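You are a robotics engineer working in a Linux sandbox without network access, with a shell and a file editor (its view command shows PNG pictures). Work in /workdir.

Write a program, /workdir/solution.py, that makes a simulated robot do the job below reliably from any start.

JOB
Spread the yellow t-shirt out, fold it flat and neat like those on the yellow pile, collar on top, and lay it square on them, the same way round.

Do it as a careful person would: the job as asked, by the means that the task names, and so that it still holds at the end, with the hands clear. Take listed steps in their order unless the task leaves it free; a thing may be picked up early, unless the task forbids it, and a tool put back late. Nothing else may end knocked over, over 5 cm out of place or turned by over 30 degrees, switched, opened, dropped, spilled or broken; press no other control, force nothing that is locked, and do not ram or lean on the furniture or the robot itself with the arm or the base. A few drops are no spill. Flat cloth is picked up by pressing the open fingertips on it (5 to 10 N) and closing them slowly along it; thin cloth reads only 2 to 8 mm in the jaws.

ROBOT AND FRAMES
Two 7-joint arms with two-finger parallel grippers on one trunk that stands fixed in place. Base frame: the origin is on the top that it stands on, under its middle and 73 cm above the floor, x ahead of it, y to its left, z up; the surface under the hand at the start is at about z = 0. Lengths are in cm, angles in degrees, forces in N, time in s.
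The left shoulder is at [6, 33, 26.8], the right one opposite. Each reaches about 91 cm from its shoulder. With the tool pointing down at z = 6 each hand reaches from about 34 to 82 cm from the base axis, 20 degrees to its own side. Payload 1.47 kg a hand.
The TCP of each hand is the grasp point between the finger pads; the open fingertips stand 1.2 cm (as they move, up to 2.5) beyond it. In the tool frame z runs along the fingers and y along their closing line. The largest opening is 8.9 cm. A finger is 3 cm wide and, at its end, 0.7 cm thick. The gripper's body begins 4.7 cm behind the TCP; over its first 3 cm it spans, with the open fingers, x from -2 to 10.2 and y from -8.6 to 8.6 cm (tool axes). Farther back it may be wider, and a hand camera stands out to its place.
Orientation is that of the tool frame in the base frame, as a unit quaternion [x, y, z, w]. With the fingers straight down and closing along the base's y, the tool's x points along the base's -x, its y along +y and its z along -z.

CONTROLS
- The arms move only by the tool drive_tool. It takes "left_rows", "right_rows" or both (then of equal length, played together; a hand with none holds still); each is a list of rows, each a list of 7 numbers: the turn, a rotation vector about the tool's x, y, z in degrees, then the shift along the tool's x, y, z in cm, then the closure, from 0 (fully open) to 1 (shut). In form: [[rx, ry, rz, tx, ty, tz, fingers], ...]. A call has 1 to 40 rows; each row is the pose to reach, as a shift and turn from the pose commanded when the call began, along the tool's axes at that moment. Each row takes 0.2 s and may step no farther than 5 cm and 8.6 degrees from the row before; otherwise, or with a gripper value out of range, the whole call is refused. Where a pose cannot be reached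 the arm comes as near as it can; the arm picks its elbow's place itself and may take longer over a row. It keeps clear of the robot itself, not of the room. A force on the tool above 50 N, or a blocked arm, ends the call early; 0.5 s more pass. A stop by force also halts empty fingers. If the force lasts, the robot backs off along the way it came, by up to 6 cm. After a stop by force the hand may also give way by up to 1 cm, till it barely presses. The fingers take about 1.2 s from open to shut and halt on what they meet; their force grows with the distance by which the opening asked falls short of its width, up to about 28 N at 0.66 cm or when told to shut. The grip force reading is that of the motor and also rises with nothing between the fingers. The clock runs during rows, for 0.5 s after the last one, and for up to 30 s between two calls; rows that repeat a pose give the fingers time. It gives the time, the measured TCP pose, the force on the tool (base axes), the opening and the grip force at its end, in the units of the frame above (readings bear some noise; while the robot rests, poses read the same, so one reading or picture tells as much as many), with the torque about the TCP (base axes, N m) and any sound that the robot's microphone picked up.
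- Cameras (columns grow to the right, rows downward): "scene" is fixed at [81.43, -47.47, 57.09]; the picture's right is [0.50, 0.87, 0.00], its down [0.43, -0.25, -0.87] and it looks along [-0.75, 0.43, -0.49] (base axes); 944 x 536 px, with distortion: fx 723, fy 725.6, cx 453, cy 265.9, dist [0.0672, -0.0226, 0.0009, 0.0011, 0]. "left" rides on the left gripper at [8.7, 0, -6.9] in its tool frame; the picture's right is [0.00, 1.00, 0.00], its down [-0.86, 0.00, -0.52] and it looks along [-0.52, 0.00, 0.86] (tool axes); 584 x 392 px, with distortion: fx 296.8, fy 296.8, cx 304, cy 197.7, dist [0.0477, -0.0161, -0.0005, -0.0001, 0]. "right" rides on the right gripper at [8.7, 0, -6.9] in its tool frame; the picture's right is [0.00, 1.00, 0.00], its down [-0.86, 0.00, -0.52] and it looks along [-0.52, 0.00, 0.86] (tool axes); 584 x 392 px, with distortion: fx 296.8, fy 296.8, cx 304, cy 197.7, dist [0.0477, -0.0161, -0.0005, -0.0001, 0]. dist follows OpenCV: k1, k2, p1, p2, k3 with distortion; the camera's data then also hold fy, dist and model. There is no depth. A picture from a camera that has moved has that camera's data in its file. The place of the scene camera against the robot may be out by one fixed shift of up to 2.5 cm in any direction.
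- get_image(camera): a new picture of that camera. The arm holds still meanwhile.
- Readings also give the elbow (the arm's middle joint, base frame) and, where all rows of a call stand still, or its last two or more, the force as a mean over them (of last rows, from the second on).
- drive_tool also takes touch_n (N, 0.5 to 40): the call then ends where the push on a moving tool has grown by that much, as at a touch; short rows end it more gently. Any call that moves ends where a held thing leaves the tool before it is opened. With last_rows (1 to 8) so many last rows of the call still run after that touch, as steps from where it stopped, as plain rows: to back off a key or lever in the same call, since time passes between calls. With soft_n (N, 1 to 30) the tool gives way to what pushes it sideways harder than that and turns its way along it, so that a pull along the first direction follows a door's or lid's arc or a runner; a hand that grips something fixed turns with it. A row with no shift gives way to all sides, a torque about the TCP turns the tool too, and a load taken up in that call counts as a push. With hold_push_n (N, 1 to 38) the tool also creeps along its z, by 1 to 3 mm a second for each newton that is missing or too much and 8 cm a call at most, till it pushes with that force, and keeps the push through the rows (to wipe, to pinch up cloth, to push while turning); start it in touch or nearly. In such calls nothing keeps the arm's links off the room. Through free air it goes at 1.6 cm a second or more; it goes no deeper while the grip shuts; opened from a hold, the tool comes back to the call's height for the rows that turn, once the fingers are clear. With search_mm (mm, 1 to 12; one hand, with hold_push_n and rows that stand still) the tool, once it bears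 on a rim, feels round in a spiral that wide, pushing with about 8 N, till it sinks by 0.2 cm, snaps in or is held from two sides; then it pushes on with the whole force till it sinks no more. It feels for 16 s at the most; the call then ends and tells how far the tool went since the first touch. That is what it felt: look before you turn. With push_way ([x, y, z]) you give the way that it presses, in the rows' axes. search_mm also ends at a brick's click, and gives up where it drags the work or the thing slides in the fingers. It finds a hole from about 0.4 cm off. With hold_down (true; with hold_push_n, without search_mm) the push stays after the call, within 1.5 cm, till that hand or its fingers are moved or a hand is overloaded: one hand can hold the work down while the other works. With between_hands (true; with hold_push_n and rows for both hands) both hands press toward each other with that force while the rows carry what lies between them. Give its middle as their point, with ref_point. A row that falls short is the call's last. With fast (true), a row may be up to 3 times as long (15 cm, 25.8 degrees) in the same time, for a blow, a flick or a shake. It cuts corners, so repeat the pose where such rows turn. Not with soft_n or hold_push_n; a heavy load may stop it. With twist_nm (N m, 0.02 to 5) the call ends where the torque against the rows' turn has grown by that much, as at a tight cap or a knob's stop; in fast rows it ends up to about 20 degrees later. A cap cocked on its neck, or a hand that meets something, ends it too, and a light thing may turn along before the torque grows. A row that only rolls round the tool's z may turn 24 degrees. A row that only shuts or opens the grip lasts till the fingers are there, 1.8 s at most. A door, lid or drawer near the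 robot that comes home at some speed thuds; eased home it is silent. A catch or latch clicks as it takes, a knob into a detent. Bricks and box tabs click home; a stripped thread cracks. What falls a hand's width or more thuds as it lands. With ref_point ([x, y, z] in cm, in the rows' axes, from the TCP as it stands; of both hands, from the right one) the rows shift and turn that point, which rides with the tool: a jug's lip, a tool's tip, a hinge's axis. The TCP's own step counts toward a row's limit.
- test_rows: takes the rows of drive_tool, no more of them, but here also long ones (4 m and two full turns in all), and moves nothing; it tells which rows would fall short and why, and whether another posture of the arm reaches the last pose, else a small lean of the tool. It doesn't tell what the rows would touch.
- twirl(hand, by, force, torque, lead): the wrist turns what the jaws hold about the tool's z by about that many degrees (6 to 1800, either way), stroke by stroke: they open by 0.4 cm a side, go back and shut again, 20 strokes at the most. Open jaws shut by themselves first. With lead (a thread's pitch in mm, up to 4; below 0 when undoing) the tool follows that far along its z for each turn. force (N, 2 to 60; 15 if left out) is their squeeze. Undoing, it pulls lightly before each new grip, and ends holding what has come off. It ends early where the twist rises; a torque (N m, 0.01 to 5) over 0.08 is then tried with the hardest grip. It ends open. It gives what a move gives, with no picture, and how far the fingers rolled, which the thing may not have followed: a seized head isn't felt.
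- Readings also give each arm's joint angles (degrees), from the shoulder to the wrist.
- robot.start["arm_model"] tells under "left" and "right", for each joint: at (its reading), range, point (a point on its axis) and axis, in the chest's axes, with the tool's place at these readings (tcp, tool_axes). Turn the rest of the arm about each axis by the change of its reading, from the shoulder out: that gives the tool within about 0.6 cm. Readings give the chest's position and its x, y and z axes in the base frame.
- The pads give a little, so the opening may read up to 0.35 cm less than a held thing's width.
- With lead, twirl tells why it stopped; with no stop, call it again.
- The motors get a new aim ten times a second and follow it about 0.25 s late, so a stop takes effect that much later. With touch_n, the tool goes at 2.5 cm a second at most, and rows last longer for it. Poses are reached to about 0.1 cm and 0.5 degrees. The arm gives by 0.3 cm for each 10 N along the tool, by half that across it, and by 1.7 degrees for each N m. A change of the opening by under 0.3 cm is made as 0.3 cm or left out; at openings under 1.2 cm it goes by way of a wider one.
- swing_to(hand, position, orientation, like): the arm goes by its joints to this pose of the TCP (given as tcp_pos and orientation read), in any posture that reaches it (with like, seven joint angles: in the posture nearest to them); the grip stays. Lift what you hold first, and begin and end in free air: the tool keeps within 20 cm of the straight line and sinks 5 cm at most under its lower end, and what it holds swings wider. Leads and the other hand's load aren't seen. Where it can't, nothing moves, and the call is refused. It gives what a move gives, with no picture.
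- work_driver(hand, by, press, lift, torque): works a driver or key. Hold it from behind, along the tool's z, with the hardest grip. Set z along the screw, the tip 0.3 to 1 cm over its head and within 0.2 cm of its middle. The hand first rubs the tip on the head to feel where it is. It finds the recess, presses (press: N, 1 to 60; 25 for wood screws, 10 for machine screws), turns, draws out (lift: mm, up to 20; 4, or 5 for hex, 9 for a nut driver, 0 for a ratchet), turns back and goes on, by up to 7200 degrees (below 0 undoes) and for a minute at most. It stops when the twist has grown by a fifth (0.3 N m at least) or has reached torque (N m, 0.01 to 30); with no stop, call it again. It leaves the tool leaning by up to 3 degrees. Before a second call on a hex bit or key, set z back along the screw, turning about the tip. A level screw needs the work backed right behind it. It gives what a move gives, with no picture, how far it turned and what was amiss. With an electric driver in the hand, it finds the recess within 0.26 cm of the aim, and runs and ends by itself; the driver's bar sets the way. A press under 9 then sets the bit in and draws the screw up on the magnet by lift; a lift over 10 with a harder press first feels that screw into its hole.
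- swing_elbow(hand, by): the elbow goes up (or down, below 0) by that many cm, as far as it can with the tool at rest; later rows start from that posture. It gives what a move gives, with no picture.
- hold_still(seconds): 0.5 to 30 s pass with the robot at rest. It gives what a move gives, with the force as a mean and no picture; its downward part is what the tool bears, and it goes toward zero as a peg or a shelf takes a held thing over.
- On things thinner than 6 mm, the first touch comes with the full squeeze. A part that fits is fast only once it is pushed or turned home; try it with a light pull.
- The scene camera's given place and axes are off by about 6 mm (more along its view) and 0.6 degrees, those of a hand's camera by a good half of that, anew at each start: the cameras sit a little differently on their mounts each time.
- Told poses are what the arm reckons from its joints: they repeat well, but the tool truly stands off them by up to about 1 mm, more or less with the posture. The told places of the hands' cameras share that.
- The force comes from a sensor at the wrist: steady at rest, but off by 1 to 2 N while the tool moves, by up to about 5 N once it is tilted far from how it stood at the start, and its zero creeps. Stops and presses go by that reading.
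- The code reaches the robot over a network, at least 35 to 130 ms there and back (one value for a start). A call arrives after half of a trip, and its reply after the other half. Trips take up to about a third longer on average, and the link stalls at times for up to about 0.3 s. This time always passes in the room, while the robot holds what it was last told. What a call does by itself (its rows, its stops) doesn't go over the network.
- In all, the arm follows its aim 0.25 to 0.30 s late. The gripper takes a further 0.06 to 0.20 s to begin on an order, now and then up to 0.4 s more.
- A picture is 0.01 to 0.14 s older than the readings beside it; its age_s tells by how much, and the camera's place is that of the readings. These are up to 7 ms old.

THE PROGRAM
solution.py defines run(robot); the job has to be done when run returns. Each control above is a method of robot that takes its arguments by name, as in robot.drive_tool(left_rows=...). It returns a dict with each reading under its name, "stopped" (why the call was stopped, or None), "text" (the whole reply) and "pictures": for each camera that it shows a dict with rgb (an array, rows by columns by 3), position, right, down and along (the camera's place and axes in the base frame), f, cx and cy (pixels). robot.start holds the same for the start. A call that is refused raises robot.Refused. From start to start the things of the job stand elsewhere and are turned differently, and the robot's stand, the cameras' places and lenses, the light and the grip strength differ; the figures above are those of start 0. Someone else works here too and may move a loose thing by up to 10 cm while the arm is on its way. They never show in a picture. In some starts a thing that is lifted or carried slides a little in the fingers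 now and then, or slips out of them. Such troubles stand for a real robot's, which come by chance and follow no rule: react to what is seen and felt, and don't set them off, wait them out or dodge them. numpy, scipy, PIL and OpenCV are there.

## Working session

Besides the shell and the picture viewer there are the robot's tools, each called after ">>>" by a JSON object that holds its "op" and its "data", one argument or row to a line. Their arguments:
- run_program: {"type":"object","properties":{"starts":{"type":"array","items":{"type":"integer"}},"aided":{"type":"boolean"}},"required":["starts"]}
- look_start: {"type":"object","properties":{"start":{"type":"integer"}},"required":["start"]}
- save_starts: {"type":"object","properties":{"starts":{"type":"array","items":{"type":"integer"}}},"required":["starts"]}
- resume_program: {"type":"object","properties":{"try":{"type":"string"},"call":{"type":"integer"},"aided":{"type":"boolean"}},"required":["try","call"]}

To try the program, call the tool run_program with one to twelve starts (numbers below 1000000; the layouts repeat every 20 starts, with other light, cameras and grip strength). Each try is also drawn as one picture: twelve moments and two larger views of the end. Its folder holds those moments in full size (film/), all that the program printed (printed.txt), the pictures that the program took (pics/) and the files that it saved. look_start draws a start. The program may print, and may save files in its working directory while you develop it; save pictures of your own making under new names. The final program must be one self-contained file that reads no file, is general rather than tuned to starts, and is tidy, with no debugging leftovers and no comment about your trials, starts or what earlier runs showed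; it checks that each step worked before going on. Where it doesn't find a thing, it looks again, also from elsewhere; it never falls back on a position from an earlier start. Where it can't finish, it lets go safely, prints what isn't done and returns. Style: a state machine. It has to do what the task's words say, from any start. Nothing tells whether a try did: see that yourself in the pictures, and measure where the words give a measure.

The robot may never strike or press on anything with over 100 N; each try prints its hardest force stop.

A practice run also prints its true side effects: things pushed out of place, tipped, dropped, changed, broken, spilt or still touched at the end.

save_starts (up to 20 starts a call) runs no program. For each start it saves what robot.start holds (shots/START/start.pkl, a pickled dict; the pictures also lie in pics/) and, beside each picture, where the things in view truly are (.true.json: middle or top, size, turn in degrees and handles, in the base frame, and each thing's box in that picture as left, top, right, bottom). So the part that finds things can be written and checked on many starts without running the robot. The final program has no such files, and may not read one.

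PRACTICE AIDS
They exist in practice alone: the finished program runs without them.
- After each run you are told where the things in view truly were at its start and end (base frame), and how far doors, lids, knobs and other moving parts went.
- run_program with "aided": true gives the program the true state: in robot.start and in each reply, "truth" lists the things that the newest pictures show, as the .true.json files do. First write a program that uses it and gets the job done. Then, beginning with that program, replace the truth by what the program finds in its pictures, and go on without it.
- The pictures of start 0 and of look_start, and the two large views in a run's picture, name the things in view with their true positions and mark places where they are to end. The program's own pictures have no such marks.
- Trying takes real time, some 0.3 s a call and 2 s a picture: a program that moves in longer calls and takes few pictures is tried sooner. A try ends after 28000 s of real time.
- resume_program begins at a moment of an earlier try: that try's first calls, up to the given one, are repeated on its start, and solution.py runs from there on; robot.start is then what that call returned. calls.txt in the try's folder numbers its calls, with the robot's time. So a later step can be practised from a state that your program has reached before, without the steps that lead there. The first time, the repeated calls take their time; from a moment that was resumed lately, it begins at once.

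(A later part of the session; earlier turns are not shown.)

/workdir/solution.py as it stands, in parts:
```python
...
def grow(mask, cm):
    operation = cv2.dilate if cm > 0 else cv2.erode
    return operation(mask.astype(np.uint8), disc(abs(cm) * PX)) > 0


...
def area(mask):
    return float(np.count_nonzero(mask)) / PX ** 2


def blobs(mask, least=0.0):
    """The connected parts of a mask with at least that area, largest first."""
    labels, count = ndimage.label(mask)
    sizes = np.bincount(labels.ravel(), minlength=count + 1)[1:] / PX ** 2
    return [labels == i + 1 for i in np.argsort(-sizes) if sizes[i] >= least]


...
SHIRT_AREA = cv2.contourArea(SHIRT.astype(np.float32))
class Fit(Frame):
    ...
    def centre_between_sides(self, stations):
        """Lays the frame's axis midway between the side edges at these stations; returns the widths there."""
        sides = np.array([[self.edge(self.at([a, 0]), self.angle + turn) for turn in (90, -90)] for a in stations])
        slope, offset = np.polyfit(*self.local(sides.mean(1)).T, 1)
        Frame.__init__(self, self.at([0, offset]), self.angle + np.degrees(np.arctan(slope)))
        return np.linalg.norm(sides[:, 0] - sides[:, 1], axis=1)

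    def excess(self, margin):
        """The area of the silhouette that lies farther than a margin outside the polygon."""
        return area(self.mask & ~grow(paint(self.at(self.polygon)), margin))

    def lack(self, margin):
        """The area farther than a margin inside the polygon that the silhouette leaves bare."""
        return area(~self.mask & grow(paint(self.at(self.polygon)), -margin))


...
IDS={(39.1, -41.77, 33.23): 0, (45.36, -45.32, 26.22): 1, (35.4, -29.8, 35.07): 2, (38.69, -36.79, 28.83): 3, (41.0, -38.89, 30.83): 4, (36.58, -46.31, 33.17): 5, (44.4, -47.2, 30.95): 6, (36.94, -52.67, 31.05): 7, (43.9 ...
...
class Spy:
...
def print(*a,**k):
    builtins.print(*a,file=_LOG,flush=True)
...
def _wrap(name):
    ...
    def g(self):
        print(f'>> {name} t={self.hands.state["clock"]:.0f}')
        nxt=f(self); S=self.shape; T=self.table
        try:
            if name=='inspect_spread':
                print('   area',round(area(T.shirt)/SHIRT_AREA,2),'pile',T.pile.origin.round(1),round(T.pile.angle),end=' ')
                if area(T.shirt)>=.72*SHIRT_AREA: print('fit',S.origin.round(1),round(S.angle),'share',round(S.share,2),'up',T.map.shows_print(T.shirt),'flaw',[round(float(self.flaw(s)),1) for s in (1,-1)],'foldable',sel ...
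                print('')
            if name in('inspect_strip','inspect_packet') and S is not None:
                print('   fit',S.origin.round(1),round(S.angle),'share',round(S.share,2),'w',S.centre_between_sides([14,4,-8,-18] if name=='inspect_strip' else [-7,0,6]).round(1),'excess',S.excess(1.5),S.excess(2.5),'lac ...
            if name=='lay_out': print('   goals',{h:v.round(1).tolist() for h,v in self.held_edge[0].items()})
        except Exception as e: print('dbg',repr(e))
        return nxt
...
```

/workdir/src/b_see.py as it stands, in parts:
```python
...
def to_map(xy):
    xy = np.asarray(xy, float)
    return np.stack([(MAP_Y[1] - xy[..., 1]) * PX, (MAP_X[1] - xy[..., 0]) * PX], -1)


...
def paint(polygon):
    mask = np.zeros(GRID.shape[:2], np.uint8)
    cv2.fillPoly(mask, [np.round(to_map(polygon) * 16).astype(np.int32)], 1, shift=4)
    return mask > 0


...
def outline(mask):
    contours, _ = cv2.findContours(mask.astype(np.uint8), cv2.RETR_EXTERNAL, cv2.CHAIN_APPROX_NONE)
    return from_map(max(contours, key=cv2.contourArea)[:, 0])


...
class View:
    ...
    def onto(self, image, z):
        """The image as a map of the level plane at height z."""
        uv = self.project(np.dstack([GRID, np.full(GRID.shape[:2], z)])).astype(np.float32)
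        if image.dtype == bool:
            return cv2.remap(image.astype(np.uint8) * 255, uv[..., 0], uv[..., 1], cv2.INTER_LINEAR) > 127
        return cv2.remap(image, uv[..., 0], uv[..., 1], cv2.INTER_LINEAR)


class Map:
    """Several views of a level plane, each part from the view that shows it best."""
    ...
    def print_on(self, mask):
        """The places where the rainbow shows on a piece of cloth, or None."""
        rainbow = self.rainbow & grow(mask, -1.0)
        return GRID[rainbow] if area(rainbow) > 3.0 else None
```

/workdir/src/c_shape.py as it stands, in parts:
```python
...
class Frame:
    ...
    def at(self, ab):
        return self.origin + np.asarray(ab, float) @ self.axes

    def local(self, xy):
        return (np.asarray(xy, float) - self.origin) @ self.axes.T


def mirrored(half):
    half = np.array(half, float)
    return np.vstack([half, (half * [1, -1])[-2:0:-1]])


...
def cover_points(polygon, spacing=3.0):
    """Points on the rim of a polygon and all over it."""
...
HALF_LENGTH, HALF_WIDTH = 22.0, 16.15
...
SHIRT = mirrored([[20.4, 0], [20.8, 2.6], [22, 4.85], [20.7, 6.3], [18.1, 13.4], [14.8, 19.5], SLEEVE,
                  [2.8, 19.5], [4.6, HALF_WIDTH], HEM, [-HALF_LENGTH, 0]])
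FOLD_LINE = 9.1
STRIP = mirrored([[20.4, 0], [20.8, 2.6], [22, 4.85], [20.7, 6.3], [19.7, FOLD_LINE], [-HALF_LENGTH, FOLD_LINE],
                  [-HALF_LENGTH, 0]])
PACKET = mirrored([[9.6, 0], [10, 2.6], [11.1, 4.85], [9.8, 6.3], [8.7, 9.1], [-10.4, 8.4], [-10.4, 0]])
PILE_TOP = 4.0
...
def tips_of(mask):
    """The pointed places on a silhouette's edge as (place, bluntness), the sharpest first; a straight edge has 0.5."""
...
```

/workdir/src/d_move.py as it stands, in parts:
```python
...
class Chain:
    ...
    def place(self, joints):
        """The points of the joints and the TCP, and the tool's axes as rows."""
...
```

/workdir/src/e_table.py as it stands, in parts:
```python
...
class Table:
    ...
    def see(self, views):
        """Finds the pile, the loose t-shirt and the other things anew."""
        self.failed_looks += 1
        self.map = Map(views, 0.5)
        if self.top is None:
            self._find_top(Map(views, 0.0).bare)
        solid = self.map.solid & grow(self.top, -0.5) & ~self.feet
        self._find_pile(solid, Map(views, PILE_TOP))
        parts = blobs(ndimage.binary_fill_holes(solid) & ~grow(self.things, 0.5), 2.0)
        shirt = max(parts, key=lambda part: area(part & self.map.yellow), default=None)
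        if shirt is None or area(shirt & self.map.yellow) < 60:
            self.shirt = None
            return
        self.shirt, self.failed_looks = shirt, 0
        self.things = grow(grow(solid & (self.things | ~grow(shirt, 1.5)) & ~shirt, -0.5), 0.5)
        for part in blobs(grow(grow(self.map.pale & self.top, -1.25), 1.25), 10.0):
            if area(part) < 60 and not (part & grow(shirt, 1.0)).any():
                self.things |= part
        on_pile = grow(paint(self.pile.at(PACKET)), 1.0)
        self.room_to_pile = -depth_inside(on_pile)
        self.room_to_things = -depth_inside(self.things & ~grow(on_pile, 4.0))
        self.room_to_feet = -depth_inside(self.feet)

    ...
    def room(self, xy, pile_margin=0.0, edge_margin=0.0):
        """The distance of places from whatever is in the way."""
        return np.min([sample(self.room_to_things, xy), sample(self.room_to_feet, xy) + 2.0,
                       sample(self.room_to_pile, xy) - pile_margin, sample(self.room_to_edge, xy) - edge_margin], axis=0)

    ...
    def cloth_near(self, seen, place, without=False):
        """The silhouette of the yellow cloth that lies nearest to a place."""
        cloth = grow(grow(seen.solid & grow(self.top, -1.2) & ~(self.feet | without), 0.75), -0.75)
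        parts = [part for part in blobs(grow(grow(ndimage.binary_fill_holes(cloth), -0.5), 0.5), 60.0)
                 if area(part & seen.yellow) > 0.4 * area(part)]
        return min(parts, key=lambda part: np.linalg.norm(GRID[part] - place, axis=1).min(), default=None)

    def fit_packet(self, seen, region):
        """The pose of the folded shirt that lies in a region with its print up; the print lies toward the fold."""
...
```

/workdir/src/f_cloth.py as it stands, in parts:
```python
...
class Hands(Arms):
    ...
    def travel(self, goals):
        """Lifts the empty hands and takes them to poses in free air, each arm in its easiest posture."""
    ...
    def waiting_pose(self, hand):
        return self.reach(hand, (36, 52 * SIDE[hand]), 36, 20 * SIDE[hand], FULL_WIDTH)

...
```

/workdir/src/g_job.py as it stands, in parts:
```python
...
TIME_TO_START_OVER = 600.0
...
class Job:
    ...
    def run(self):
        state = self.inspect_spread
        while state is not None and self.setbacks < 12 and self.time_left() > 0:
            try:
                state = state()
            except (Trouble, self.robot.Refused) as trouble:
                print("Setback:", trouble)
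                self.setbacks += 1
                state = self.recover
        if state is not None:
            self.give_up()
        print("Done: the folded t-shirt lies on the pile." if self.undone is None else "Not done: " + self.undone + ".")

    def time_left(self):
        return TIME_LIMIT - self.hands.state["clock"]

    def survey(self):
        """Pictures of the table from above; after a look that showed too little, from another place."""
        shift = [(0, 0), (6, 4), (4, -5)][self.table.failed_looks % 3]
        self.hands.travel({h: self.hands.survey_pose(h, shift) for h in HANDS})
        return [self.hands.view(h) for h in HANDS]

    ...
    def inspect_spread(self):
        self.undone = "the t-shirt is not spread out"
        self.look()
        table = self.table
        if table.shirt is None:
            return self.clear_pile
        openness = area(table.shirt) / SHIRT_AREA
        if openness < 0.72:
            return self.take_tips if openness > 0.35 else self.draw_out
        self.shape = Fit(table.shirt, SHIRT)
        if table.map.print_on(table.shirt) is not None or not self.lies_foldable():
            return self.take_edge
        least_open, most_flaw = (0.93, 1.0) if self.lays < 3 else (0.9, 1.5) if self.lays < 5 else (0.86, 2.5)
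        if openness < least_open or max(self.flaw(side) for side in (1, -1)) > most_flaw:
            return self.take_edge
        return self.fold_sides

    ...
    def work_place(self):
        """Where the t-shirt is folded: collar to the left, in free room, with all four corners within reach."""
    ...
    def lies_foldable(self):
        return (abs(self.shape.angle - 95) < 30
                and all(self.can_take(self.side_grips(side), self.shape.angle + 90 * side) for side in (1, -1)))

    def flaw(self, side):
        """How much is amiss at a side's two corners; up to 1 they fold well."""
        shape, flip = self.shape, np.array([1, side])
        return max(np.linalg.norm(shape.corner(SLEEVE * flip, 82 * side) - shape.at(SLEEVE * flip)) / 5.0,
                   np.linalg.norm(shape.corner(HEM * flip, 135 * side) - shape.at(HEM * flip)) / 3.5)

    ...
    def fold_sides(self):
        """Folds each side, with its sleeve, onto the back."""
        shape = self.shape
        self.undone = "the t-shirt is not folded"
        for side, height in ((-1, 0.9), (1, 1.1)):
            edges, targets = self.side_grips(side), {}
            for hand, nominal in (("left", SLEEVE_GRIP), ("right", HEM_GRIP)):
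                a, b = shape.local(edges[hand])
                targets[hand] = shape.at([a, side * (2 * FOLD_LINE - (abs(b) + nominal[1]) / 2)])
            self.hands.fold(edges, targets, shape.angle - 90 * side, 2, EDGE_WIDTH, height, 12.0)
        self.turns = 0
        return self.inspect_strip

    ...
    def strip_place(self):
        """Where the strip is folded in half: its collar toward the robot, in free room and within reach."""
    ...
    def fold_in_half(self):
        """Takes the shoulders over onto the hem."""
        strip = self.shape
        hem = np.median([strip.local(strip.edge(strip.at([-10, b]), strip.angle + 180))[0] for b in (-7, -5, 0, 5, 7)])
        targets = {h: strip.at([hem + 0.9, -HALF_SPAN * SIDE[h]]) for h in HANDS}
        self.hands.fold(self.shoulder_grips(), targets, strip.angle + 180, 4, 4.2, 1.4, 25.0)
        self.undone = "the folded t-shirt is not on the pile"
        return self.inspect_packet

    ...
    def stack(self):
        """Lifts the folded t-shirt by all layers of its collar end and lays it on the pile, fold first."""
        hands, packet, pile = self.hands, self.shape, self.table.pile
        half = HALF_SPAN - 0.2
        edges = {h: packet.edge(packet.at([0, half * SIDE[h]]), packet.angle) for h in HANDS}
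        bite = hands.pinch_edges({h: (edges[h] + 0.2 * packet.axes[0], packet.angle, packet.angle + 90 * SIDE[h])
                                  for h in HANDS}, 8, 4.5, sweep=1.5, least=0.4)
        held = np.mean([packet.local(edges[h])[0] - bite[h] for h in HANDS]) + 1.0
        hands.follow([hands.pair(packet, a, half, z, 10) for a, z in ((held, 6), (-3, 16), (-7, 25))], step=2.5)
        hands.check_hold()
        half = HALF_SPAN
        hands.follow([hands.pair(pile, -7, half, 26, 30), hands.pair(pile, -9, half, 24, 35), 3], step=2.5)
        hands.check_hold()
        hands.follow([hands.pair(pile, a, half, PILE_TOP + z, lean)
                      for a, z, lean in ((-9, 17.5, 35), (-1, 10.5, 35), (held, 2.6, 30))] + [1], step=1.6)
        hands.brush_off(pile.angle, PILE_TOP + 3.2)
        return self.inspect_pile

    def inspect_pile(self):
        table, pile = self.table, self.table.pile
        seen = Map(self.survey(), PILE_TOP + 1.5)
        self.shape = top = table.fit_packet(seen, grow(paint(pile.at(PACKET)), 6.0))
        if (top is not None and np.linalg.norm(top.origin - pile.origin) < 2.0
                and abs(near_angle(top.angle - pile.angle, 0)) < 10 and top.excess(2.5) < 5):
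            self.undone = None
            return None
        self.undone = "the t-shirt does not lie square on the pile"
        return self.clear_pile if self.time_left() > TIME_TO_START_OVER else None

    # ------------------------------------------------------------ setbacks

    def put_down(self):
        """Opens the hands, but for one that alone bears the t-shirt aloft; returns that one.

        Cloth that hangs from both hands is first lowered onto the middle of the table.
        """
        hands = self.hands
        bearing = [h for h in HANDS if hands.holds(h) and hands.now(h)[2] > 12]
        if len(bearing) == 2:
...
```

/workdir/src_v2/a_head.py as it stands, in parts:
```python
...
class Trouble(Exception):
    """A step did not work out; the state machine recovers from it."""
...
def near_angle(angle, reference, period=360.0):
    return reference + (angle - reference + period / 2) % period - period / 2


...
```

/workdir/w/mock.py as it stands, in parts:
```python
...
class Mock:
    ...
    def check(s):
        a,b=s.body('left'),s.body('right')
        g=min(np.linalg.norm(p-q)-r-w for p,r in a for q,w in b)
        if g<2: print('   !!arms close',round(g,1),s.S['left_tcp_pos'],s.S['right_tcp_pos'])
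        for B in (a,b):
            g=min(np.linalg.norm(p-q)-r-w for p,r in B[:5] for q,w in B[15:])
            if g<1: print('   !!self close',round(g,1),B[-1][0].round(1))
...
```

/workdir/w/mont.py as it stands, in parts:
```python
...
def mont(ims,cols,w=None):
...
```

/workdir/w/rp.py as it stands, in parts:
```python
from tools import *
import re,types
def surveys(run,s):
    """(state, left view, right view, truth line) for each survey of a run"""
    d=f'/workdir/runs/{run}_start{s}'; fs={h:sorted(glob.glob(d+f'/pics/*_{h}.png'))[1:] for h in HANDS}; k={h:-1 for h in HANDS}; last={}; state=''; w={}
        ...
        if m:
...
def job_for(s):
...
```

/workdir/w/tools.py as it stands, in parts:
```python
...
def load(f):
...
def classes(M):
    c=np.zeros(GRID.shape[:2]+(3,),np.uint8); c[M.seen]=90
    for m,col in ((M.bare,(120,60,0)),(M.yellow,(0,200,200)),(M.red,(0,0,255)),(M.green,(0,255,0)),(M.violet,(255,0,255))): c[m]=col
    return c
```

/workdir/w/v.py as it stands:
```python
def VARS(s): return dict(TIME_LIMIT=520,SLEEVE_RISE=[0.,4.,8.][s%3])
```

```bash
cd /workdir && cat w/mock.py && python3 - <<'E'
import re
p='src/e_table.py'; s=open(p).read()
old=s[s.index("        if shirt is None or area(shirt & self.map.yellow) < 60:"):s.index("        on_pile = grow(paint")]
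new='''        self.shirt = shirt if shirt is not None and area(shirt & self.map.yellow) > 60 else None
        if self.shirt is not None:
            self.failed_looks = 0
            self.things = grow(grow(solid & (self.things | ~grow(shirt, 1.5)) & ~shirt, -0.5), 0.5)
            for part in blobs(grow(grow(self.map.pale & self.top, -1.25), 1.25), 10.0):
                if area(part) < 60 and not (part & grow(shirt, 1.0)).any():
                    self.things |= part
'''
s=s.replace(old,new); open(p,'w').write(s)
p='src/g_job.py'; s=open(p).read()
s=s.replace("""        if table.shirt is None:
            return self.clear_pile
        openness""","""        if table.shirt is None:
            return self.inspect_spread if table.failed_looks % 3 else self.clear_pile
        openness""")
open(p,'w').write(s)
E
cat > w/x1.py <<'E'
_run=run
def _wrap(name):
    f=getattr(Job,name)
    def g(self):
        print(f'>> {name} t={self.hands.state["clock"]:.0f}')
        nxt=f(self); S=self.shape; T=self.table
        try:
            if name=='inspect_spread' and T.shirt is not None:
                print('== area',round(area(T.shirt)/SHIRT_AREA,2),'pile',T.pile.origin.round(1),round(T.pile.angle),end=' ')
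                if area(T.shirt)>=.72*SHIRT_AREA: print('fit',S.origin.round(1),round(S.angle),'share',round(S.share,2),'up',T.map.print_on(T.shirt) is not None,'flaw',[round(float(self.flaw(s)),1) for s in (1,-1)],'foldable',self.lies_foldable(),end='')
                else: print('tips',[(xy.round().tolist(),round(b,2)) for xy,b in tips_of(T.shirt)[:6]],end='')
                print('')
            if name in('inspect_strip','inspect_packet','inspect_pile') and S is not None:
                import copy; S=copy.copy(S)
                print('== fit',S.origin.round(1),round(S.angle),'share',round(S.share,2),'excess',[S.excess(m) for m in (1,1.5,2,2.5)],'lack',[S.lack(m) for m in (1.5,2.5,3)],'w',S.centre_between_sides([14,4,-8,-18] if name=='inspect_strip' else [-7,0,6]).round(1),'pile',T.pile.origin.round(1),round(T.pile.angle))
            if name=='lay_out': print('== goals',{h:v.round(1).tolist() for h,v in self.held_edge[0].items()})
        except Exception as e: print('dbg',repr(e))
        return nxt
    g.__name__=name; setattr(Job,name,g)
for _n in 'inspect_spread draw_out take_middle clear_pile trail_out lay_diagonal take_tips take_edge lay_out fold_sides inspect_strip turn_strip fold_in_half inspect_packet stack inspect_pile recover give_up'.split(): _wrap(_n)
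def run(robot):
    import traceback
    robot=Spy(robot); sid=IDS.get(tuple(robot.start['right_tcp_pos']),-1); globals().update(VARS(sid)); print('start',sid,VARS(sid))
    try: _run(robot)
    except Exception: print(traceback.format_exc())
E
echo 'def VARS(s): return dict(TIME_LIMIT=700)' > w/v.py
python3 - <<'E'
p='/workdir/w/tools.py'; s=open(p).read()
s=s.replace("(M.red,(0,0,255)),(M.green,(0,255,0)),(M.violet,(255,0,255))","(M.rainbow,(0,0,255))"); open(p,'w').write(s)
E
w/mk.sh w/x1.py w/v.py; python3 -m pyflakes solution.py 2>&1 | head
```

```text
import sys,json,pickle,numpy as np,cv2
sys.path.insert(0,'/workdir/w')
from L import Kin,Cam,Rot
class Refused(Exception): pass
class Mock:
    Refused=Refused
    def __init__(s,sid,aided=True,polys=None):
        s.start=pickle.load(open(f'/workdir/shots/{sid}/start.pkl','rb'))
        s.things=json.load(open(f'/workdir/shots/{sid}/pics/000_scene.true.json'))['things']
        if aided: s.start['truth']=s.things
        s.aided=aided
        s.S={k:v for k,v in s.start.items() if k not in('pictures','arm_model')}
        s.kin={h:Kin(s.start,h) for h in('left','right')}
        s.q={h:np.radians(s.S[h+'_joint angles']) for h in s.kin}
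        s.polys=polys; s.hook=None
    def out(s):
        o=dict(s.S); o['stopped']=None; o['text']=''; o['pictures']={}; return o
    def setp(s,h,p,r,fresh=False):
        q,e=s.kin[h].ik(p,r,None if fresh else s.q[h],60 if fresh else 25); s.q[h]=q
        if e>.6:
            q,e=s.kin[h].ik(p,r,None,60); s.q[h]=q
        if e>.6: print('   !!unreachable',h,np.round(p,1),round(e,1),np.degrees(q).round())
        s.S[h+'_tcp_pos']=np.round(p,2).tolist(); s.S[h+'_orientation']=r.as_quat().tolist(); s.S[h+'_joint angles']=np.degrees(q).round(1).tolist()
    def body(s,h):
        t,R,P,A=s.kin[h].fk(s.q[h]); L=lambda a,b,r,n=5:[(a+(b-a)*u,r) for u in np.linspace(0,1,n)]
        return L(P[0]*[1,1,0],P[1],6)+L(P[1],P[3],5.5)+L(P[3],P[4],5)+L(P[6],t-R[:,2]*9,4.8)+L(t-R[:,2]*7-R[:,1]*4,t-R[:,2]*7+R[:,1]*4,3,3)+[(t+R[:,0]*8.7-R[:,2]*7.5,2.2),(t,2)]
    def check(s):
        a,b=s.body('left'),s.body('right')
        g=min(np.linalg.norm(p-q)-r-w for p,r in a for q,w in b)
        if g<2: print('   !!arms close',round(g,1),s.S['left_tcp_pos'],s.S['right_tcp_pos'])
        for B in (a,b):
            g=min(np.linalg.norm(p-q)-r-w for p,r in B[:5] for q,w in B[15:])
            if g<1: print('   !!self close',round(g,1),B[-1][0].round(1))
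    def swing_to(s,hand,position,orientation,like=None):
        s.setp(hand,np.array(position),Rot.from_quat(orientation),True); s.S['clock']+=3; s.check(); return s.out()
    def hold_still(s,seconds): s.S['clock']+=seconds; return s.out()
    def drive_tool(s,left_rows=None,right_rows=None,fast=False,touch_n=None,**kw):
        R={h:r for h,r in(('left',left_rows),('right',right_rows)) if r}
        assert len({len(r) for r in R.values()})==1
        base={h:(np.array(s.S[h+'_tcp_pos']),Rot.from_quat(s.S[h+'_orientation'])) for h in R}
        prev={h:np.zeros(7) for h in R}; n=len(next(iter(R.values()))); assert n<=40
        for i in range(n):
            for h in R:
                r=np.array(R[h][i]); k=3 if fast else 1; assert 0<=r[6]<=1
                if np.linalg.norm(r[3:6]-prev[h][3:6])>5*k or np.degrees((Rot.from_rotvec(prev[h][:3],degrees=True).inv()*Rot.from_rotvec(r[:3],degrees=True)).magnitude())>8.6*k: raise Refused(f'step {h} {i} {r} {prev[h]}')
                prev[h]=r; s.setp(h,base[h][0]+base[h][1].apply(r[3:6]),base[h][1]*Rot.from_rotvec(r[:3],degrees=True))
                s.S[h+'_grip_width']=max(.35,round(8.87*(1-r[6]),2))
            s.S['clock']=round(s.S['clock']+.2,1); s.check()
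            if touch_n and len(R)==2 and s.taut():
                o=s.out(); o['stopped']='touch'; return o
        s.S['clock']=round(s.S['clock']+.5,1)
        return s.out()
    def get_image(s,camera):
        d=dict(s.start['pictures'][camera])
        if camera!='scene':
            r=Rot.from_quat(s.S[camera+'_orientation'])
            d.update(position=np.array(s.S[camera+'_tcp_pos'])+r.apply([8.7,0,-6.9]),right=r.apply([0,1,0]),down=r.apply([-.857,0,-.516]),along=r.apply([-.516,0,.857]))
            c=Cam(d); im=np.zeros_like(d['rgb']); im[:]=(170,120,80)
            def fill(P,z,col):
                P=np.array(P,float); Q=np.vstack([np.linspace(a,b,20) for a,b in zip(P,np.roll(P,-1,0))])
                cv2.fillPoly(im,[np.clip(c.px(np.c_[Q,np.full(len(Q),z)]),-5000,5000).astype(np.int32)],col)
            T={t['name']:t for t in s.things[::-1]}; cx,cy,_=T['gift candle']['centre']
            fill([(cx-66,cy-36),(cx+16,cy-36),(cx+16,cy+84),(cx-66,cy+84)],0,(110,150,200))
            for n in('gift candle','gift candle tin','candle tin lid'):
                fill([np.array(T[n]['centre'][:2])+3*np.array([np.cos(a),np.sin(a)]) for a in np.arange(0,6.2,.5)],1,(200,110,60))
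            p=T['folded yellow t-shirt']; a=np.radians(p['yaw']+90); u=np.array([np.cos(a),np.sin(a)]); w=np.array([-u[1],u[0]])
            fill([np.array(p['centre'][:2])+i*11*u+j*9*w for i,j in((1,1),(1,-1),(-1,-1),(-1,1))],4,(225,195,70))
            for P in (s.hook(s) if s.hook else [np.array(T['yellow t-shirt']['corners'])[:,:2]]): fill(P,.4,(225,195,70))
            d['rgb']=im
        o=s.out(); o['pictures']={camera:d}; return o
if __name__=='__main__':
    G={}; exec(compile(open('/workdir/solution.py').read(),'solution.py','exec'),G)
    for sid in map(int,sys.argv[1:]): G['run'](Mock(sid))
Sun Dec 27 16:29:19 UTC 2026
python3.13: No module named pyflakes
```

```bash
cd /workdir/w && (time timeout 550 python3 mock2.py 2) 2>&1 | cut -c1-220 | tail -70
```

```text
fit [45.  -8.7] 97 share 0.93 up False flaw [0.3, 0.5] foldable True

>> fold_sides t=344
   grip left [12. 22.] 4
   grip right [-20.  16.] 3
   grip left [ 10. -23.] 4
   grip right [-20. -13.] 1
>> inspect_strip t=368
== fit [44.7 -8.8] 98 share 0.79 excess [0.0, 0.0, 0.0, 0.0] lack [1.5625, 0.0, 0.0] w [15.5 16.5 17.3 18. ] pile [28.5 24.1] 21
>> turn_strip t=372
>> inspect_strip t=382
Setback: the sides are not folded evenly
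== fit [39.4 -4.7] 167 share 0.45 excess [59.9375, 29.5625, 10.75, 2.375] lack [37.0, 17.5625, 11.0] w [17.1 21.8 23.  21.4] pile [28.5 24.1] 21
>> draw_out t=388
   grip left [16. 10.] 3
>> trail_out t=393
   grip right [-20. -13.] 2
>> lay_diagonal t=406
>> inspect_spread t=414
== area 0.57 pile [28.5 24.1] 21
tips [([61.0, -28.0], 0.2), ([64.0, 17.0], 0.28), ([36.0, -11.0], 0.28), ([34.0, -6.0], 0.3), ([52.0, 21.0], 0.32), ([46.0, 14.0], 0.36)]

>> take_tips t=419
   grip left [10. 23.] 3
   grip right [ 10. -23.] 3
>> lay_out t=423
== goals {'left': [21.0, 0.5], 'right': [34.2, -27.9]}
>> inspect_spread t=435
== area 0.79 pile [28.5 24.1] 21
fit [44.7 -5.2] 180 share 0.41 up False flaw [1.6, 2.9] foldable False

>> take_edge t=440
   grip left [-20.   6.] 2
   grip right [-20. -13.] 2
>> lay_out t=444
== goals {'left': [22.9, 1.0], 'right': [30.3, -26.4]}
>> inspect_spread t=457
== area 0.72 pile [28.5 24.1] 21
fit [45.8 -3.8] 15 share 0.55 up True flaw [3.4, 0.1] foldable False

>> take_edge t=461
   grip left [12.  7.] 4
   grip right [-20.   6.] 5
>> lay_out t=466
   !!arms close 1.9 [53.41, 5.73, 20.21] [33.82, -7.39, 18.98]
   !!arms close 0.7 [52.93, 5.78, 23.95] [36.42, -9.02, 22.3]
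   !!arms close 0.2 [52.45, 5.82, 27.69] [39.02, -10.66, 25.63]
   !!arms close 0.5 [51.97, 5.87, 31.43] [41.62, -12.29, 28.96]
   !!arms close 1.4 [51.49, 5.92, 35.17] [44.22, -13.93, 32.28]
== goals {'left': [20.0, -1.5], 'right': [33.2, -29.9]}
>> inspect_spread t=480
== area 0.64 pile [28.5 24.1] 21
tips [([52.0, 7.0], 0.27), ([54.0, -26.0], 0.29), ([22.0, 5.0], 0.32), ([48.0, -2.0], 0.34), ([34.0, -32.0], 0.37), ([20.0, -2.0], 0.44)]

>> take_tips t=484
   grip left [ 10. -23.] 3
   grip right [-20. -13.] 3
>> lay_out t=489
== goals {'left': [21.0, 0.5], 'right': [34.2, -27.9]}
>> inspect_spread t=501
== area 0.88 pile [28.5 24.1] 21
fit [45.5 -6.3] 97 share 0.69 up False flaw [0.4, 0.5] foldable True

>> take_edge t=506
   grip left [ 10. -25.] 3
   grip right [-20. -16.] 2
>> lay_out t=510
real	9m10.020s
user	8m55.331s
sys	0m11.256s
```

```bash
cd /workdir/w && pgrep -af mock2; cat > cal2.py <<'E'
from rp import *
for s in sys.argv[1:]:
    J=job_for(s); T=J.table; SV=list(surveys('021',s))
    T.see(SV[0][1]); p=J.work_place(); q=J.strip_place()
    print(s,'pile',T.pile.origin.round(1),round(T.pile.angle),'edge',T.far_edge,'work',p.origin,p.angle,'room',T.room(p.at(cover_points(SHIRT))).min().round(1),'strip',q.origin,q.angle,flush=True)
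    for st,v,n,l in SV:
        if st=='inspect_pile':
            pile=T.pile; seen=Map(v,PILE_TOP+1.5); top=T.fit_packet(seen,grow(paint(pile.at(PACKET)),6.0))
            if top is None: print('   none'); continue
            print('   pile check',pile.local(top.origin).round(1),round(near_angle(top.angle-pile.angle,0),1),'share',round(top.share,2),[top.excess(m) for m in (1,1.5,2,2.5)],[top.lack(m) for m in (1.5,2.5)])
E
timeout 500 python3 cal2.py 0 2 5 6 4 8 14 13 3 1 10 15
```

```text
0 pile [30.5 26.7] 9 edge 72.25 work [43. -7.] 99.0 room 3.2 strip [40. -5.] 172.0
   pile check [ 0.5 -1.9] 8.2 share 0.62 [34.875, 22.6875, 14.8125, 7.1875] [0.0, 0.0]
2 pile [28.1 24.4] 21 edge 71.5 work [43. -8.] 99.0 room 2.9 strip [40. -5.] 172.0
   pile check [-0.3 -0.4] 2.1 share 0.7 [28.9375, 18.3125, 10.8125, 3.625] [0.0, 0.0]
5 pile [28.7 25. ] -3 edge 71.75 work [43. -9.] 99.0 room 2.5 strip [40. -5.] 172.0
6 pile [29.6 23.6] -11 edge 71.5 work [ 42. -11.] 103.0 room 3.0 strip [40. -5.] 172.0
   pile check [-0.1  0.7] -0.5 share 0.67 [26.875, 16.25, 10.75, 5.625] [0.0, 0.0]
4 pile [22.7 15.9] -9 edge 62.0 work [ 38. -15.] 103.0 room -0.7 strip [38. -8.] 172.0
8 pile [29.9 16.9] -14 edge 72.0 work [ 41. -16.] 99.0 room 0.7 strip [42. -9.] 172.0
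14 pile [30.1 37.7] 3 edge 72.75 work [40.  3.] 95.0 room 3.4 strip [40. -5.] 172.0
13 pile [33.1 19.9] 12 edge 72.0 work [ 43. -13.] 103.0 room 1.8 strip [40. -7.] 172.0
3 pile [28.4 19.9] -4 edge 72.0 work [ 42. -13.] 103.0 room 2.1 strip [40. -6.] 172.0
1 pile [27.7 23.1] 8 edge 67.75 work [42. -8.] 103.0 room 1.3 strip [40. -5.] 172.0
10 pile [29.2 23.7] 16 edge 72.0 work [43. -9.] 99.0 room 2.7 strip [40. -5.] 172.0
15 pile [30.6 33.8] -3 edge 72.0 work [43. -1.] 95.0 room 2.8 strip [40. -5.] 172.0
```

```bash
cd /workdir/w && cat > cal3.py <<'E'
from rp import *
ims=[]
run=sys.argv[1]
for s in sys.argv[2:]:
    J=job_for(s); T=J.table; SV=list(surveys(run,s))
    T.see(SV[0][1]); pile=T.pile
    for v,z in ((SV[0][1],PILE_TOP),(SV[-1][1],PILE_TOP+1.5)):
        seen=Map(v,z); top=T.fit_packet(seen,grow(paint(pile.at(PACKET)),6.0))
        im=v[0].onto(v[0].rgb,z)[...,::-1].copy()
        k=4; im=cv2.resize(im,None,fx=k,fy=k,interpolation=cv2.INTER_CUBIC)
        def pl(P,c): cv2.polylines(im,[np.round((to_map(P)+.5)*k-.5).astype(np.int32)],True,c,1)
        pl(pile.at(PACKET),(0,0,255))
        if top is not None: pl(outline(top.mask),(255,0,0)); pl(top.at(PACKET),(0,160,0))
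        c=(to_map(pile.origin)*k).astype(int); im=cv2.getRectSubPix(im,(560,560),tuple(map(float,c))); cv2.putText(im,s,(5,25),0,.9,(0,0,255),2); ims.append(im)
        print(s,v[0].place.round(1))
cv2.imwrite('m.png',mont(ims,4,420))
E
python3 cal3.py 021 0 2 5 6
```

```text
0 [30.9 26.1 66. ]
0 [30.9 26.1 66. ]
2 [31.  25.9 66. ]
2 [31. 26. 66.]
5 [30.9 26.1 66. ]
5 [30.9 26.  66. ]
6 [31. 26. 66.]
6 [31.1 26.1 66. ]
```

View /workdir/w/m.png

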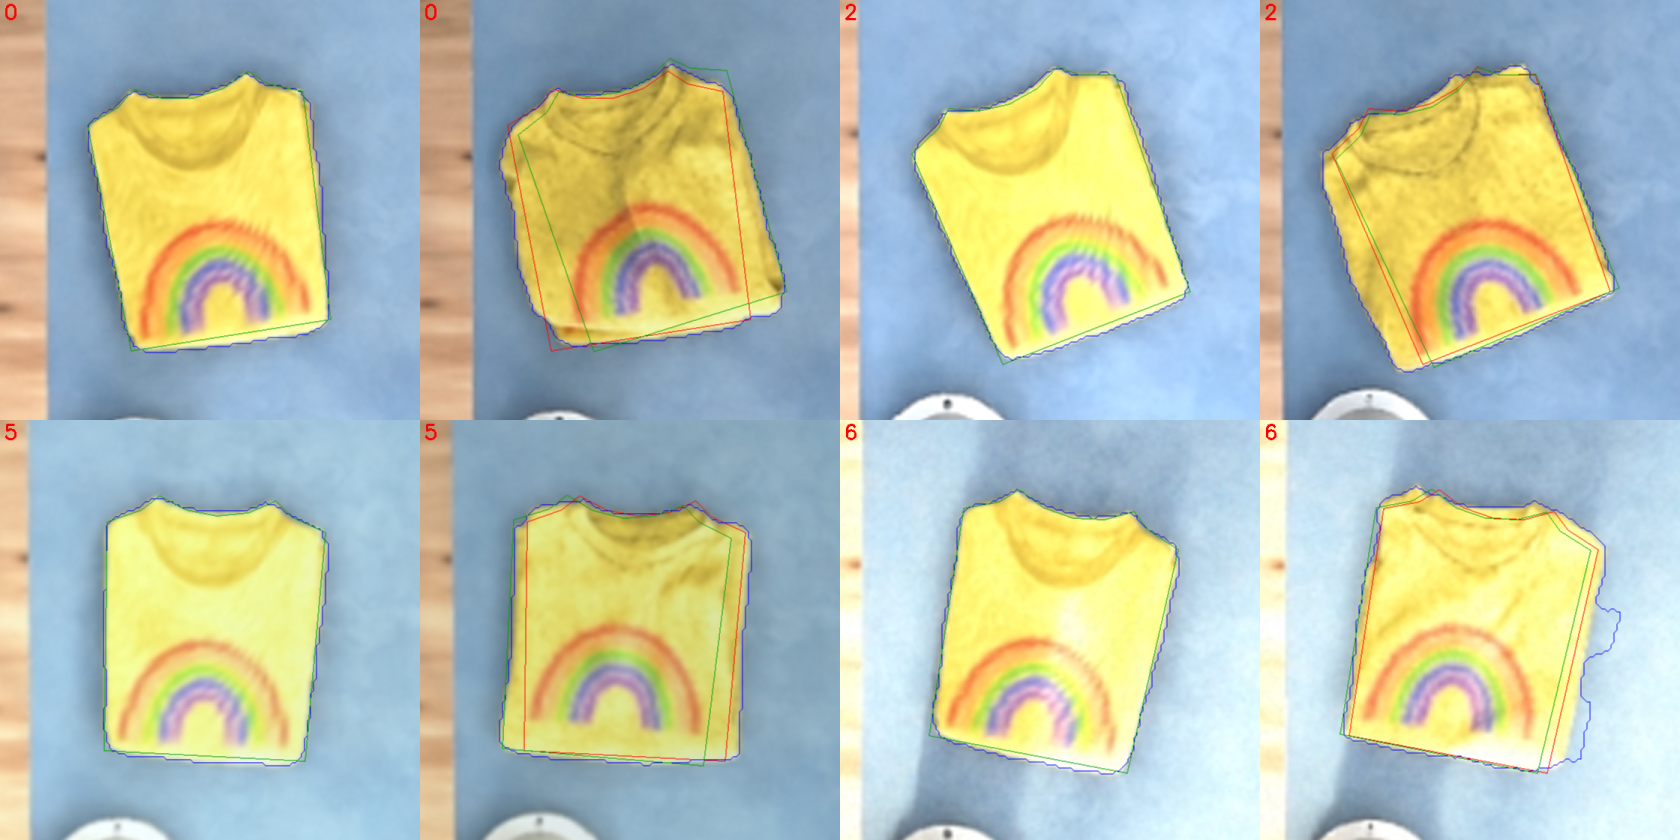

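```bash
cd /workdir && for s in 0 2 5 6; do echo "-- $s"; grep -A40 ">> inspect_strip\|>> inspect_packet" runs/021_start$s/log.txt | grep "^   fit" | cut -c1-200; ls runs/021_start$s; tail -3 runs/021_start$s/log.txt | cut -c1-400; done; cat runs/021_start2/printed.txt | head -30; python3 - <<'E'
import json
for t in json.load(open('/workdir/shots/2/pics/000_scene.true.json'))['things']:
    if 'yellow' in t['name']: print(t)
E
```

```text
-- 0
   fit [ 45.6 -10.7] 89 share 0.94 w [19.4 19.2 18.9 17.6] excess 0.0 0.0 lack 1.1875 0.0
   fit [41.6 -6.2] 171 share 0.91 w [19.4 19.4 19.2 18.1] excess 0.0 0.0 lack 0.6875 0.0
   fit [52.7 -8. ] -8 share 0.8 w [19.7 19.3 18.3] excess 0.1875 0.0 lack 0.0 0.0
calls.txt
film
film.png
log.txt
pics
printed.txt
solution.py
  #183 pic left own [[28.9, 17.0, 4.1], [38.6, 24.5, 5.2], [31.4, 25.1, 4.2], [29.0, 28.9, 4.4]] neck [40.3, 27.7, 4.3] open 0.28 top 9.0
  #184 pic right own [[28.9, 17.0, 4.1], [38.6, 24.5, 5.2], [31.4, 25.1, 4.2], [29.0, 28.9, 4.4]] neck [40.3, 27.7, 4.3] open 0.28 top 9.0
Not done: the t-shirt does not lie square on the pile.
-- 2
   fit [43.8 -7.5] 92 share 0.64 w [19.7 19.6 20.1 19.4] excess 0.0 0.0 lack 0.0 0.0
   fit [40.6 -5.9] 171 share 0.69 w [19.4 19.6 20.1 19.6] excess 0.0 0.0 lack 0.0 0.0
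   fit [51.1 -7.4] -7 share 0.67 w [20.3 20.3 19.8] excess 0.5625 0.0 lack 0.0 0.0
calls.txt
film
film.png
log.txt
pics
printed.txt
solution.py
  #171 pic left own [[35.7, 30.8, 5.6], [39.2, 24.3, 5.0], [25.6, 21.5, 4.6], [26.7, 21.3, 6.1]] neck [36.7, 29.4, 5.0] open 0.28 top 8.6
  #172 pic right own [[35.7, 30.8, 5.6], [39.2, 24.3, 5.0], [25.6, 21.5, 4.6], [26.7, 21.3, 6.1]] neck [36.7, 29.4, 5.0] open 0.28 top 8.6
Not done: the t-shirt does not lie square on the pile.
-- 5
   fit [ 43.6 -13.5] 84 share 0.88 w [18.4 18.8 19.5 18.6] excess 0.0 0.0 lack 1.4375 0.0
   fit [41.4 -6.5] 172 share 0.73 w [18.3 19.  20.  19.1] excess 0.0 0.0 lack 4.6875 0.0
   fit [51.4 -7.6] -10 share 0.72 w [20.  19.7 19.5] excess 0.8125 0.0 lack 0.0 0.0
calls.txt
film
film.png
log.txt
pics
printed.txt
solution.py
  #230 pic left own [[37.4, 28.6, 5.9], [38.1, 18.5, 5.2], [26.2, 24.4, 4.6], [29.9, 20.6, 5.6]] neck [37.8, 23.7, 4.7] open 0.27 top 8.0
  #231 pic right own [[37.4, 28.6, 5.9], [38.1, 18.5, 5.2], [26.2, 24.4, 4.6], [29.9, 20.6, 5.6]] neck [37.8, 23.7, 4.7] open 0.27 top 8.0
Not done: the folded t-shirt is not on the pile.
-- 6
   fit [ 42.6 -13.5] 92 share 0.97 w [18.4 18.7 19.2 19.2] excess 0.0 0.0 lack 0.0 0.0
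   fit [40.5 -6.5] 171 share 0.92 w [18.4 19.1 19.4 19.1] excess 0.0 0.0 lack 0.0 0.0
   fit [52.5 -9.1] -2 share 0.72 w [19.4 19.7 19.2] excess 0.0 0.0 lack 0.0 0.0
calls.txt
film
film.png
log.txt
pics
printed.txt
solution.py
  #194 pic left own [[39.0, 25.5, 5.3], [37.5, 17.4, 5.3], [32.8, 27.3, 5.2], [27.2, 19.7, 5.7]] neck [39.8, 23.8, 5.6] open 0.27 top 9.0
  #195 pic right own [[39.0, 25.5, 5.3], [37.5, 17.4, 5.3], [32.8, 27.3, 5.2], [27.2, 19.7, 5.7]] neck [39.8, 23.8, 5.6] open 0.27 top 9.0
Not done: the t-shirt does not lie square on the pile.
{'name': 'yellow t-shirt', 'centre': [34.2, -12.3, 2.8], 'corners': [[44.2, -17.4, 0.1], [32.6, -0.8, 2.3], [24.7, -9.6, 0.7], [35.3, -23.4, 1.2]], 'top_z': 7.1, 'own_corners': [[30.3, -15.7, 0.2], [31.8, -9.7, 0.2], [27.8, -8.0, 1.0], [36.2, -18.9, 0.1]], 'lies_open': 0.2, 'neck': [39.9, -9.8, 1.5], 'box': [397, 363, 567, 501]}
{'name': 'folded yellow t-shirt', 'centre': [28.5, 24.1, 3.1], 'size': [18.9, 22.9, 2.1], 'yaw': -69.0, 'tilt': 0, 'foot_top_z': [2.1, 4.2], 'box': [173, 264, 362, 372]}
{'name': 'folded yellow t-shirt', 'centre': [28.7, 23.4, 1.0], 'size': [18.9, 22.9, 2.1], 'yaw': -72.0, 'tilt': 0, 'foot_top_z': [-0.2, 2.2], 'box': [176, 306, 365, 389]}
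```

```bash
cd /workdir && for s in 0 2 5 6; do echo "-- $s"; grep "^>>\|pic right" runs/021_start$s/log.txt | sed -E 's/own .* open/open/' | tail -16 | tr '\n' ' ' | sed 's/>>/\n>>/g'; echo; done; cat w/e10.py | head -5; ls runs/021_start2/film
```

```text
-- 0

>> fold_sides t=223 
>> recover t=238 
>> inspect_spread t=239   #116 pic right open 0.94 top 2.2 
>> fold_sides t=248 
>> inspect_strip t=287   #141 pic right open 0.52 top 3.4 
>> turn_strip t=295 
>> inspect_strip t=316   #152 pic right open 0.52 top 2.8 
>> fold_in_half t=324 
>> inspect_packet t=357   #167 pic right open 0.27 top 3.7 
>> stack t=364 
>> inspect_pile t=396   #184 pic right open 0.28 top 9.0 
-- 2
  #93 pic right open 0.98 top 1.7 
>> smooth t=242 
>> inspect_spread t=257   #103 pic right open 0.97 top 1.9 
>> fold_sides t=265 
>> inspect_strip t=310   #129 pic right open 0.54 top 2.6 
>> turn_strip t=316 
>> inspect_strip t=338   #140 pic right open 0.55 top 2.6 
>> fold_in_half t=347 
>> inspect_packet t=378   #155 pic right open 0.28 top 3.9 
>> stack t=385 
>> inspect_pile t=418   #172 pic right open 0.28 top 8.6 
-- 5

>> fold_sides t=341 
>> recover t=358 
>> inspect_spread t=359   #155 pic right open 0.91 top 2.3 
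>> fold_sides t=367 
>> inspect_strip t=422   #187 pic right open 0.51 top 3.4 
>> turn_strip t=430 
>> inspect_strip t=451   #198 pic right open 0.52 top 3.4 
>> fold_in_half t=460 
>> inspect_packet t=489   #213 pic right open 0.27 top 3.7 
>> stack t=496 
>> give_up t=529   #231 pic right open 0.27 top 8.0 
-- 6

>> take_edge t=276 
>> lay_out t=304 
>> inspect_spread t=320   #127 pic right open 0.97 top 1.9 
>> fold_sides t=328 
>> inspect_strip t=371   #152 pic right open 0.52 top 2.9 
>> turn_strip t=378 
>> inspect_strip t=399   #163 pic right open 0.53 top 2.7 
>> fold_in_half t=408 
>> inspect_packet t=435   #178 pic right open 0.27 top 4.3 
>> stack t=442 
>> inspect_pile t=474   #195 pic right open 0.27 top 9.0 
def lag(F,ab,radius):
    near=np.linalg.norm(F.points-ab,axis=1)<radius
    P=F.at(F.points[near]); N=F.normals[near]@F.axes
    S=np.stack(np.meshgrid(*[np.arange(-8,8.1,.5)]*2),-1).reshape(-1,2)
    sc=(np.clip(sample(F.depth,P-1.0*N+S[:,None]),-1,1)-np.clip(sample(F.depth,P+1.0*N+S[:,None]),-1,1)).mean(1)/2
00_0s.png
01_22s.png
02_51s.png
03_69s.png
04_91s.png
05_119s.png
06_169s.png
07_209s.png
08_252s.png
09_296s.png
10_369s.png
11_430s.png
```

View /workdir/runs/021_start2/film.png

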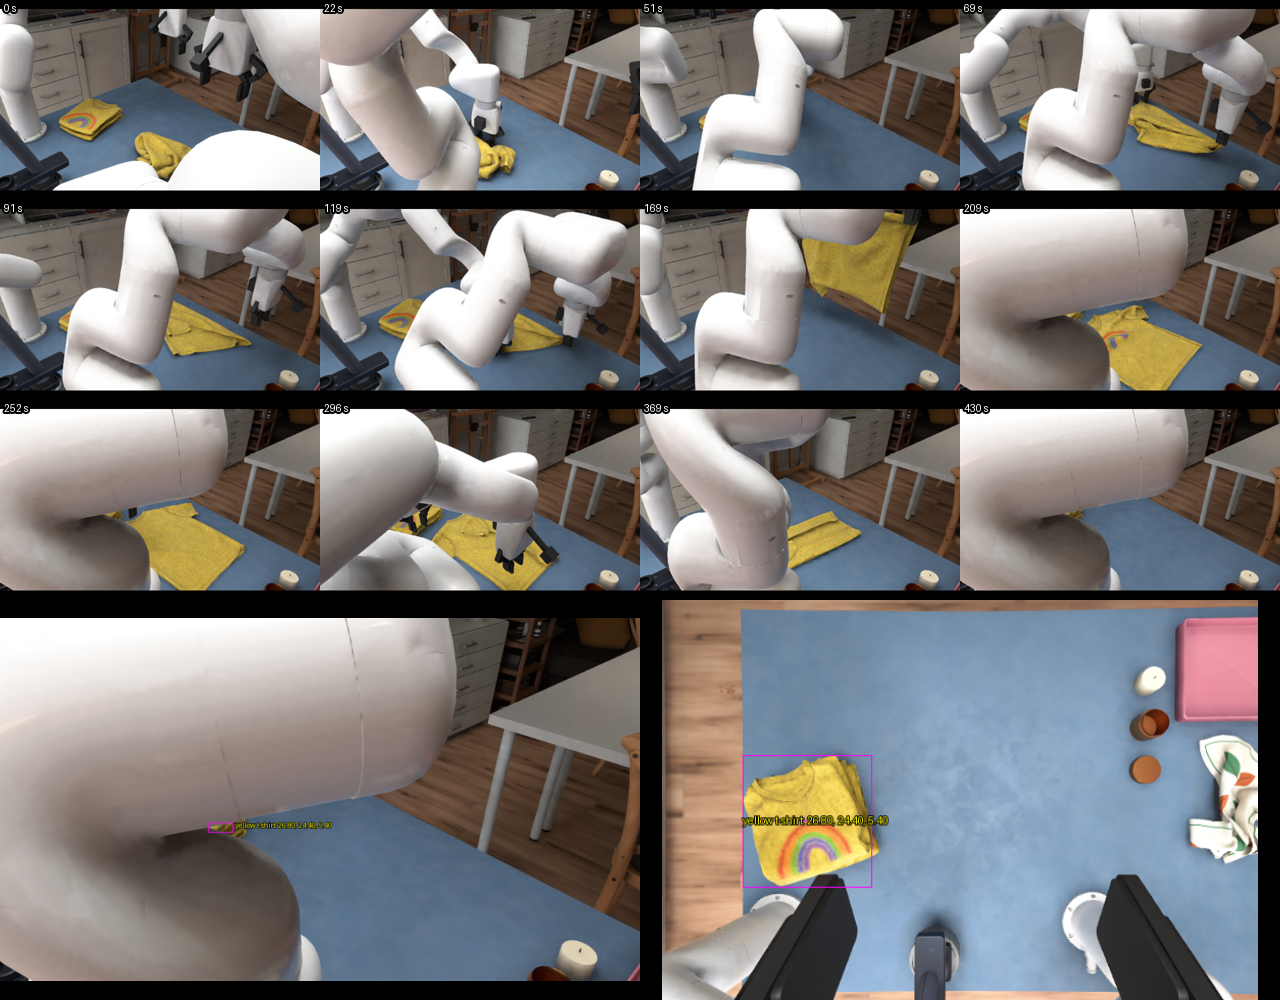

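```bash
cd /workdir && python3 - <<'E'
p='src/c_shape.py'; s=open(p).read()
s=s.replace("""FOLD_LINE = 9.1
STRIP = mirrored([[20.4, 0], [20.8, 2.6], [22, 4.85], [20.7, 6.3], [19.7, FOLD_LINE], [-HALF_LENGTH, FOLD_LINE],
                  [-HALF_LENGTH, 0]])""","""FOLD_LINE = 8.8
STRIP = mirrored([[20.4, 0], [20.8, 2.6], [22, 4.85], [20.7, 6.3], [19.7, 9.2], [-HALF_LENGTH, 9.2], [-HALF_LENGTH, 0]])""")
open(p,'w').write(s)
p='src/g_job.py'; s=open(p).read()
old=s[s.index("    def inspect_pile(self):"):s.index("    # ------------------------------------------------------------ setbacks")]
new='''    def inspect_pile(self):
        table, pile, views = self.table, self.table.pile, self.survey()
        if table.cloth_near(Map(views, 0.5), pile.origin, (table.room_to_pile < 6) | (table.room_to_things < 2)) is not None:
            raise Trouble("the t-shirt lies beside the pile")
        seen, footprint = Map(views, PILE_TOP + 1.5), paint(pile.at(PACKET))
        seen.solid &= grow(seen.yellow | footprint, 0.25)
        self.shape = top = table.fit_packet(seen, grow(footprint, 6.0))
        if top is not None:
            top.centre_between_sides([-7, -2, 3, 6])
            if (np.linalg.norm(top.origin - pile.origin) < 2.0 and abs(near_angle(top.angle - pile.angle, 0)) < 8
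                    and area(top.mask & ~grow(footprint, 3.0)) < 2):
                self.undone = None
                return self.rest
        self.undone = "the t-shirt does not lie square on the pile"
        return self.clear_pile if self.time_left() > TIME_TO_START_OVER else self.rest

    def rest(self):
        self.hands.travel({"right": self.hands.waiting_pose("right")})

'''
s=s.replace(old,new); open(p,'w').write(s)
E
cat > w/cal2.py <<'E'
from rp import *
for s in sys.argv[2:]:
    J=job_for(s); T=J.table; SV=list(surveys(sys.argv[1],s))
    T.see(SV[0][1]); J.survey=lambda:SV[-1][1]
    n=J.inspect_pile(); top=J.shape; pile=T.pile
    print(s,n.__name__,J.undone,pile.local(top.origin).round(1),round(near_angle(top.angle-pile.angle,0),1),[area(top.mask&~grow(paint(pile.at(PACKET)),m)) for m in (1.5,2,2.5,3)])
E
cd w; python3 cal2.py 021 0 2 5 6
```

```text
0 rest None [-0.1 -0.5] 6.5 [9.9375, 4.75, 1.3125, 0.0]
2 rest None [-0.3  0.9] 0.6 [10.625, 3.625, 0.0, 0.0]
5 rest None [-0.2  0.4] -0.1 [0.875, 0.0, 0.0, 0.0]
6 rest None [-0.1 -0.6] 1.5 [7.25, 2.875, 0.375, 0.0]
```

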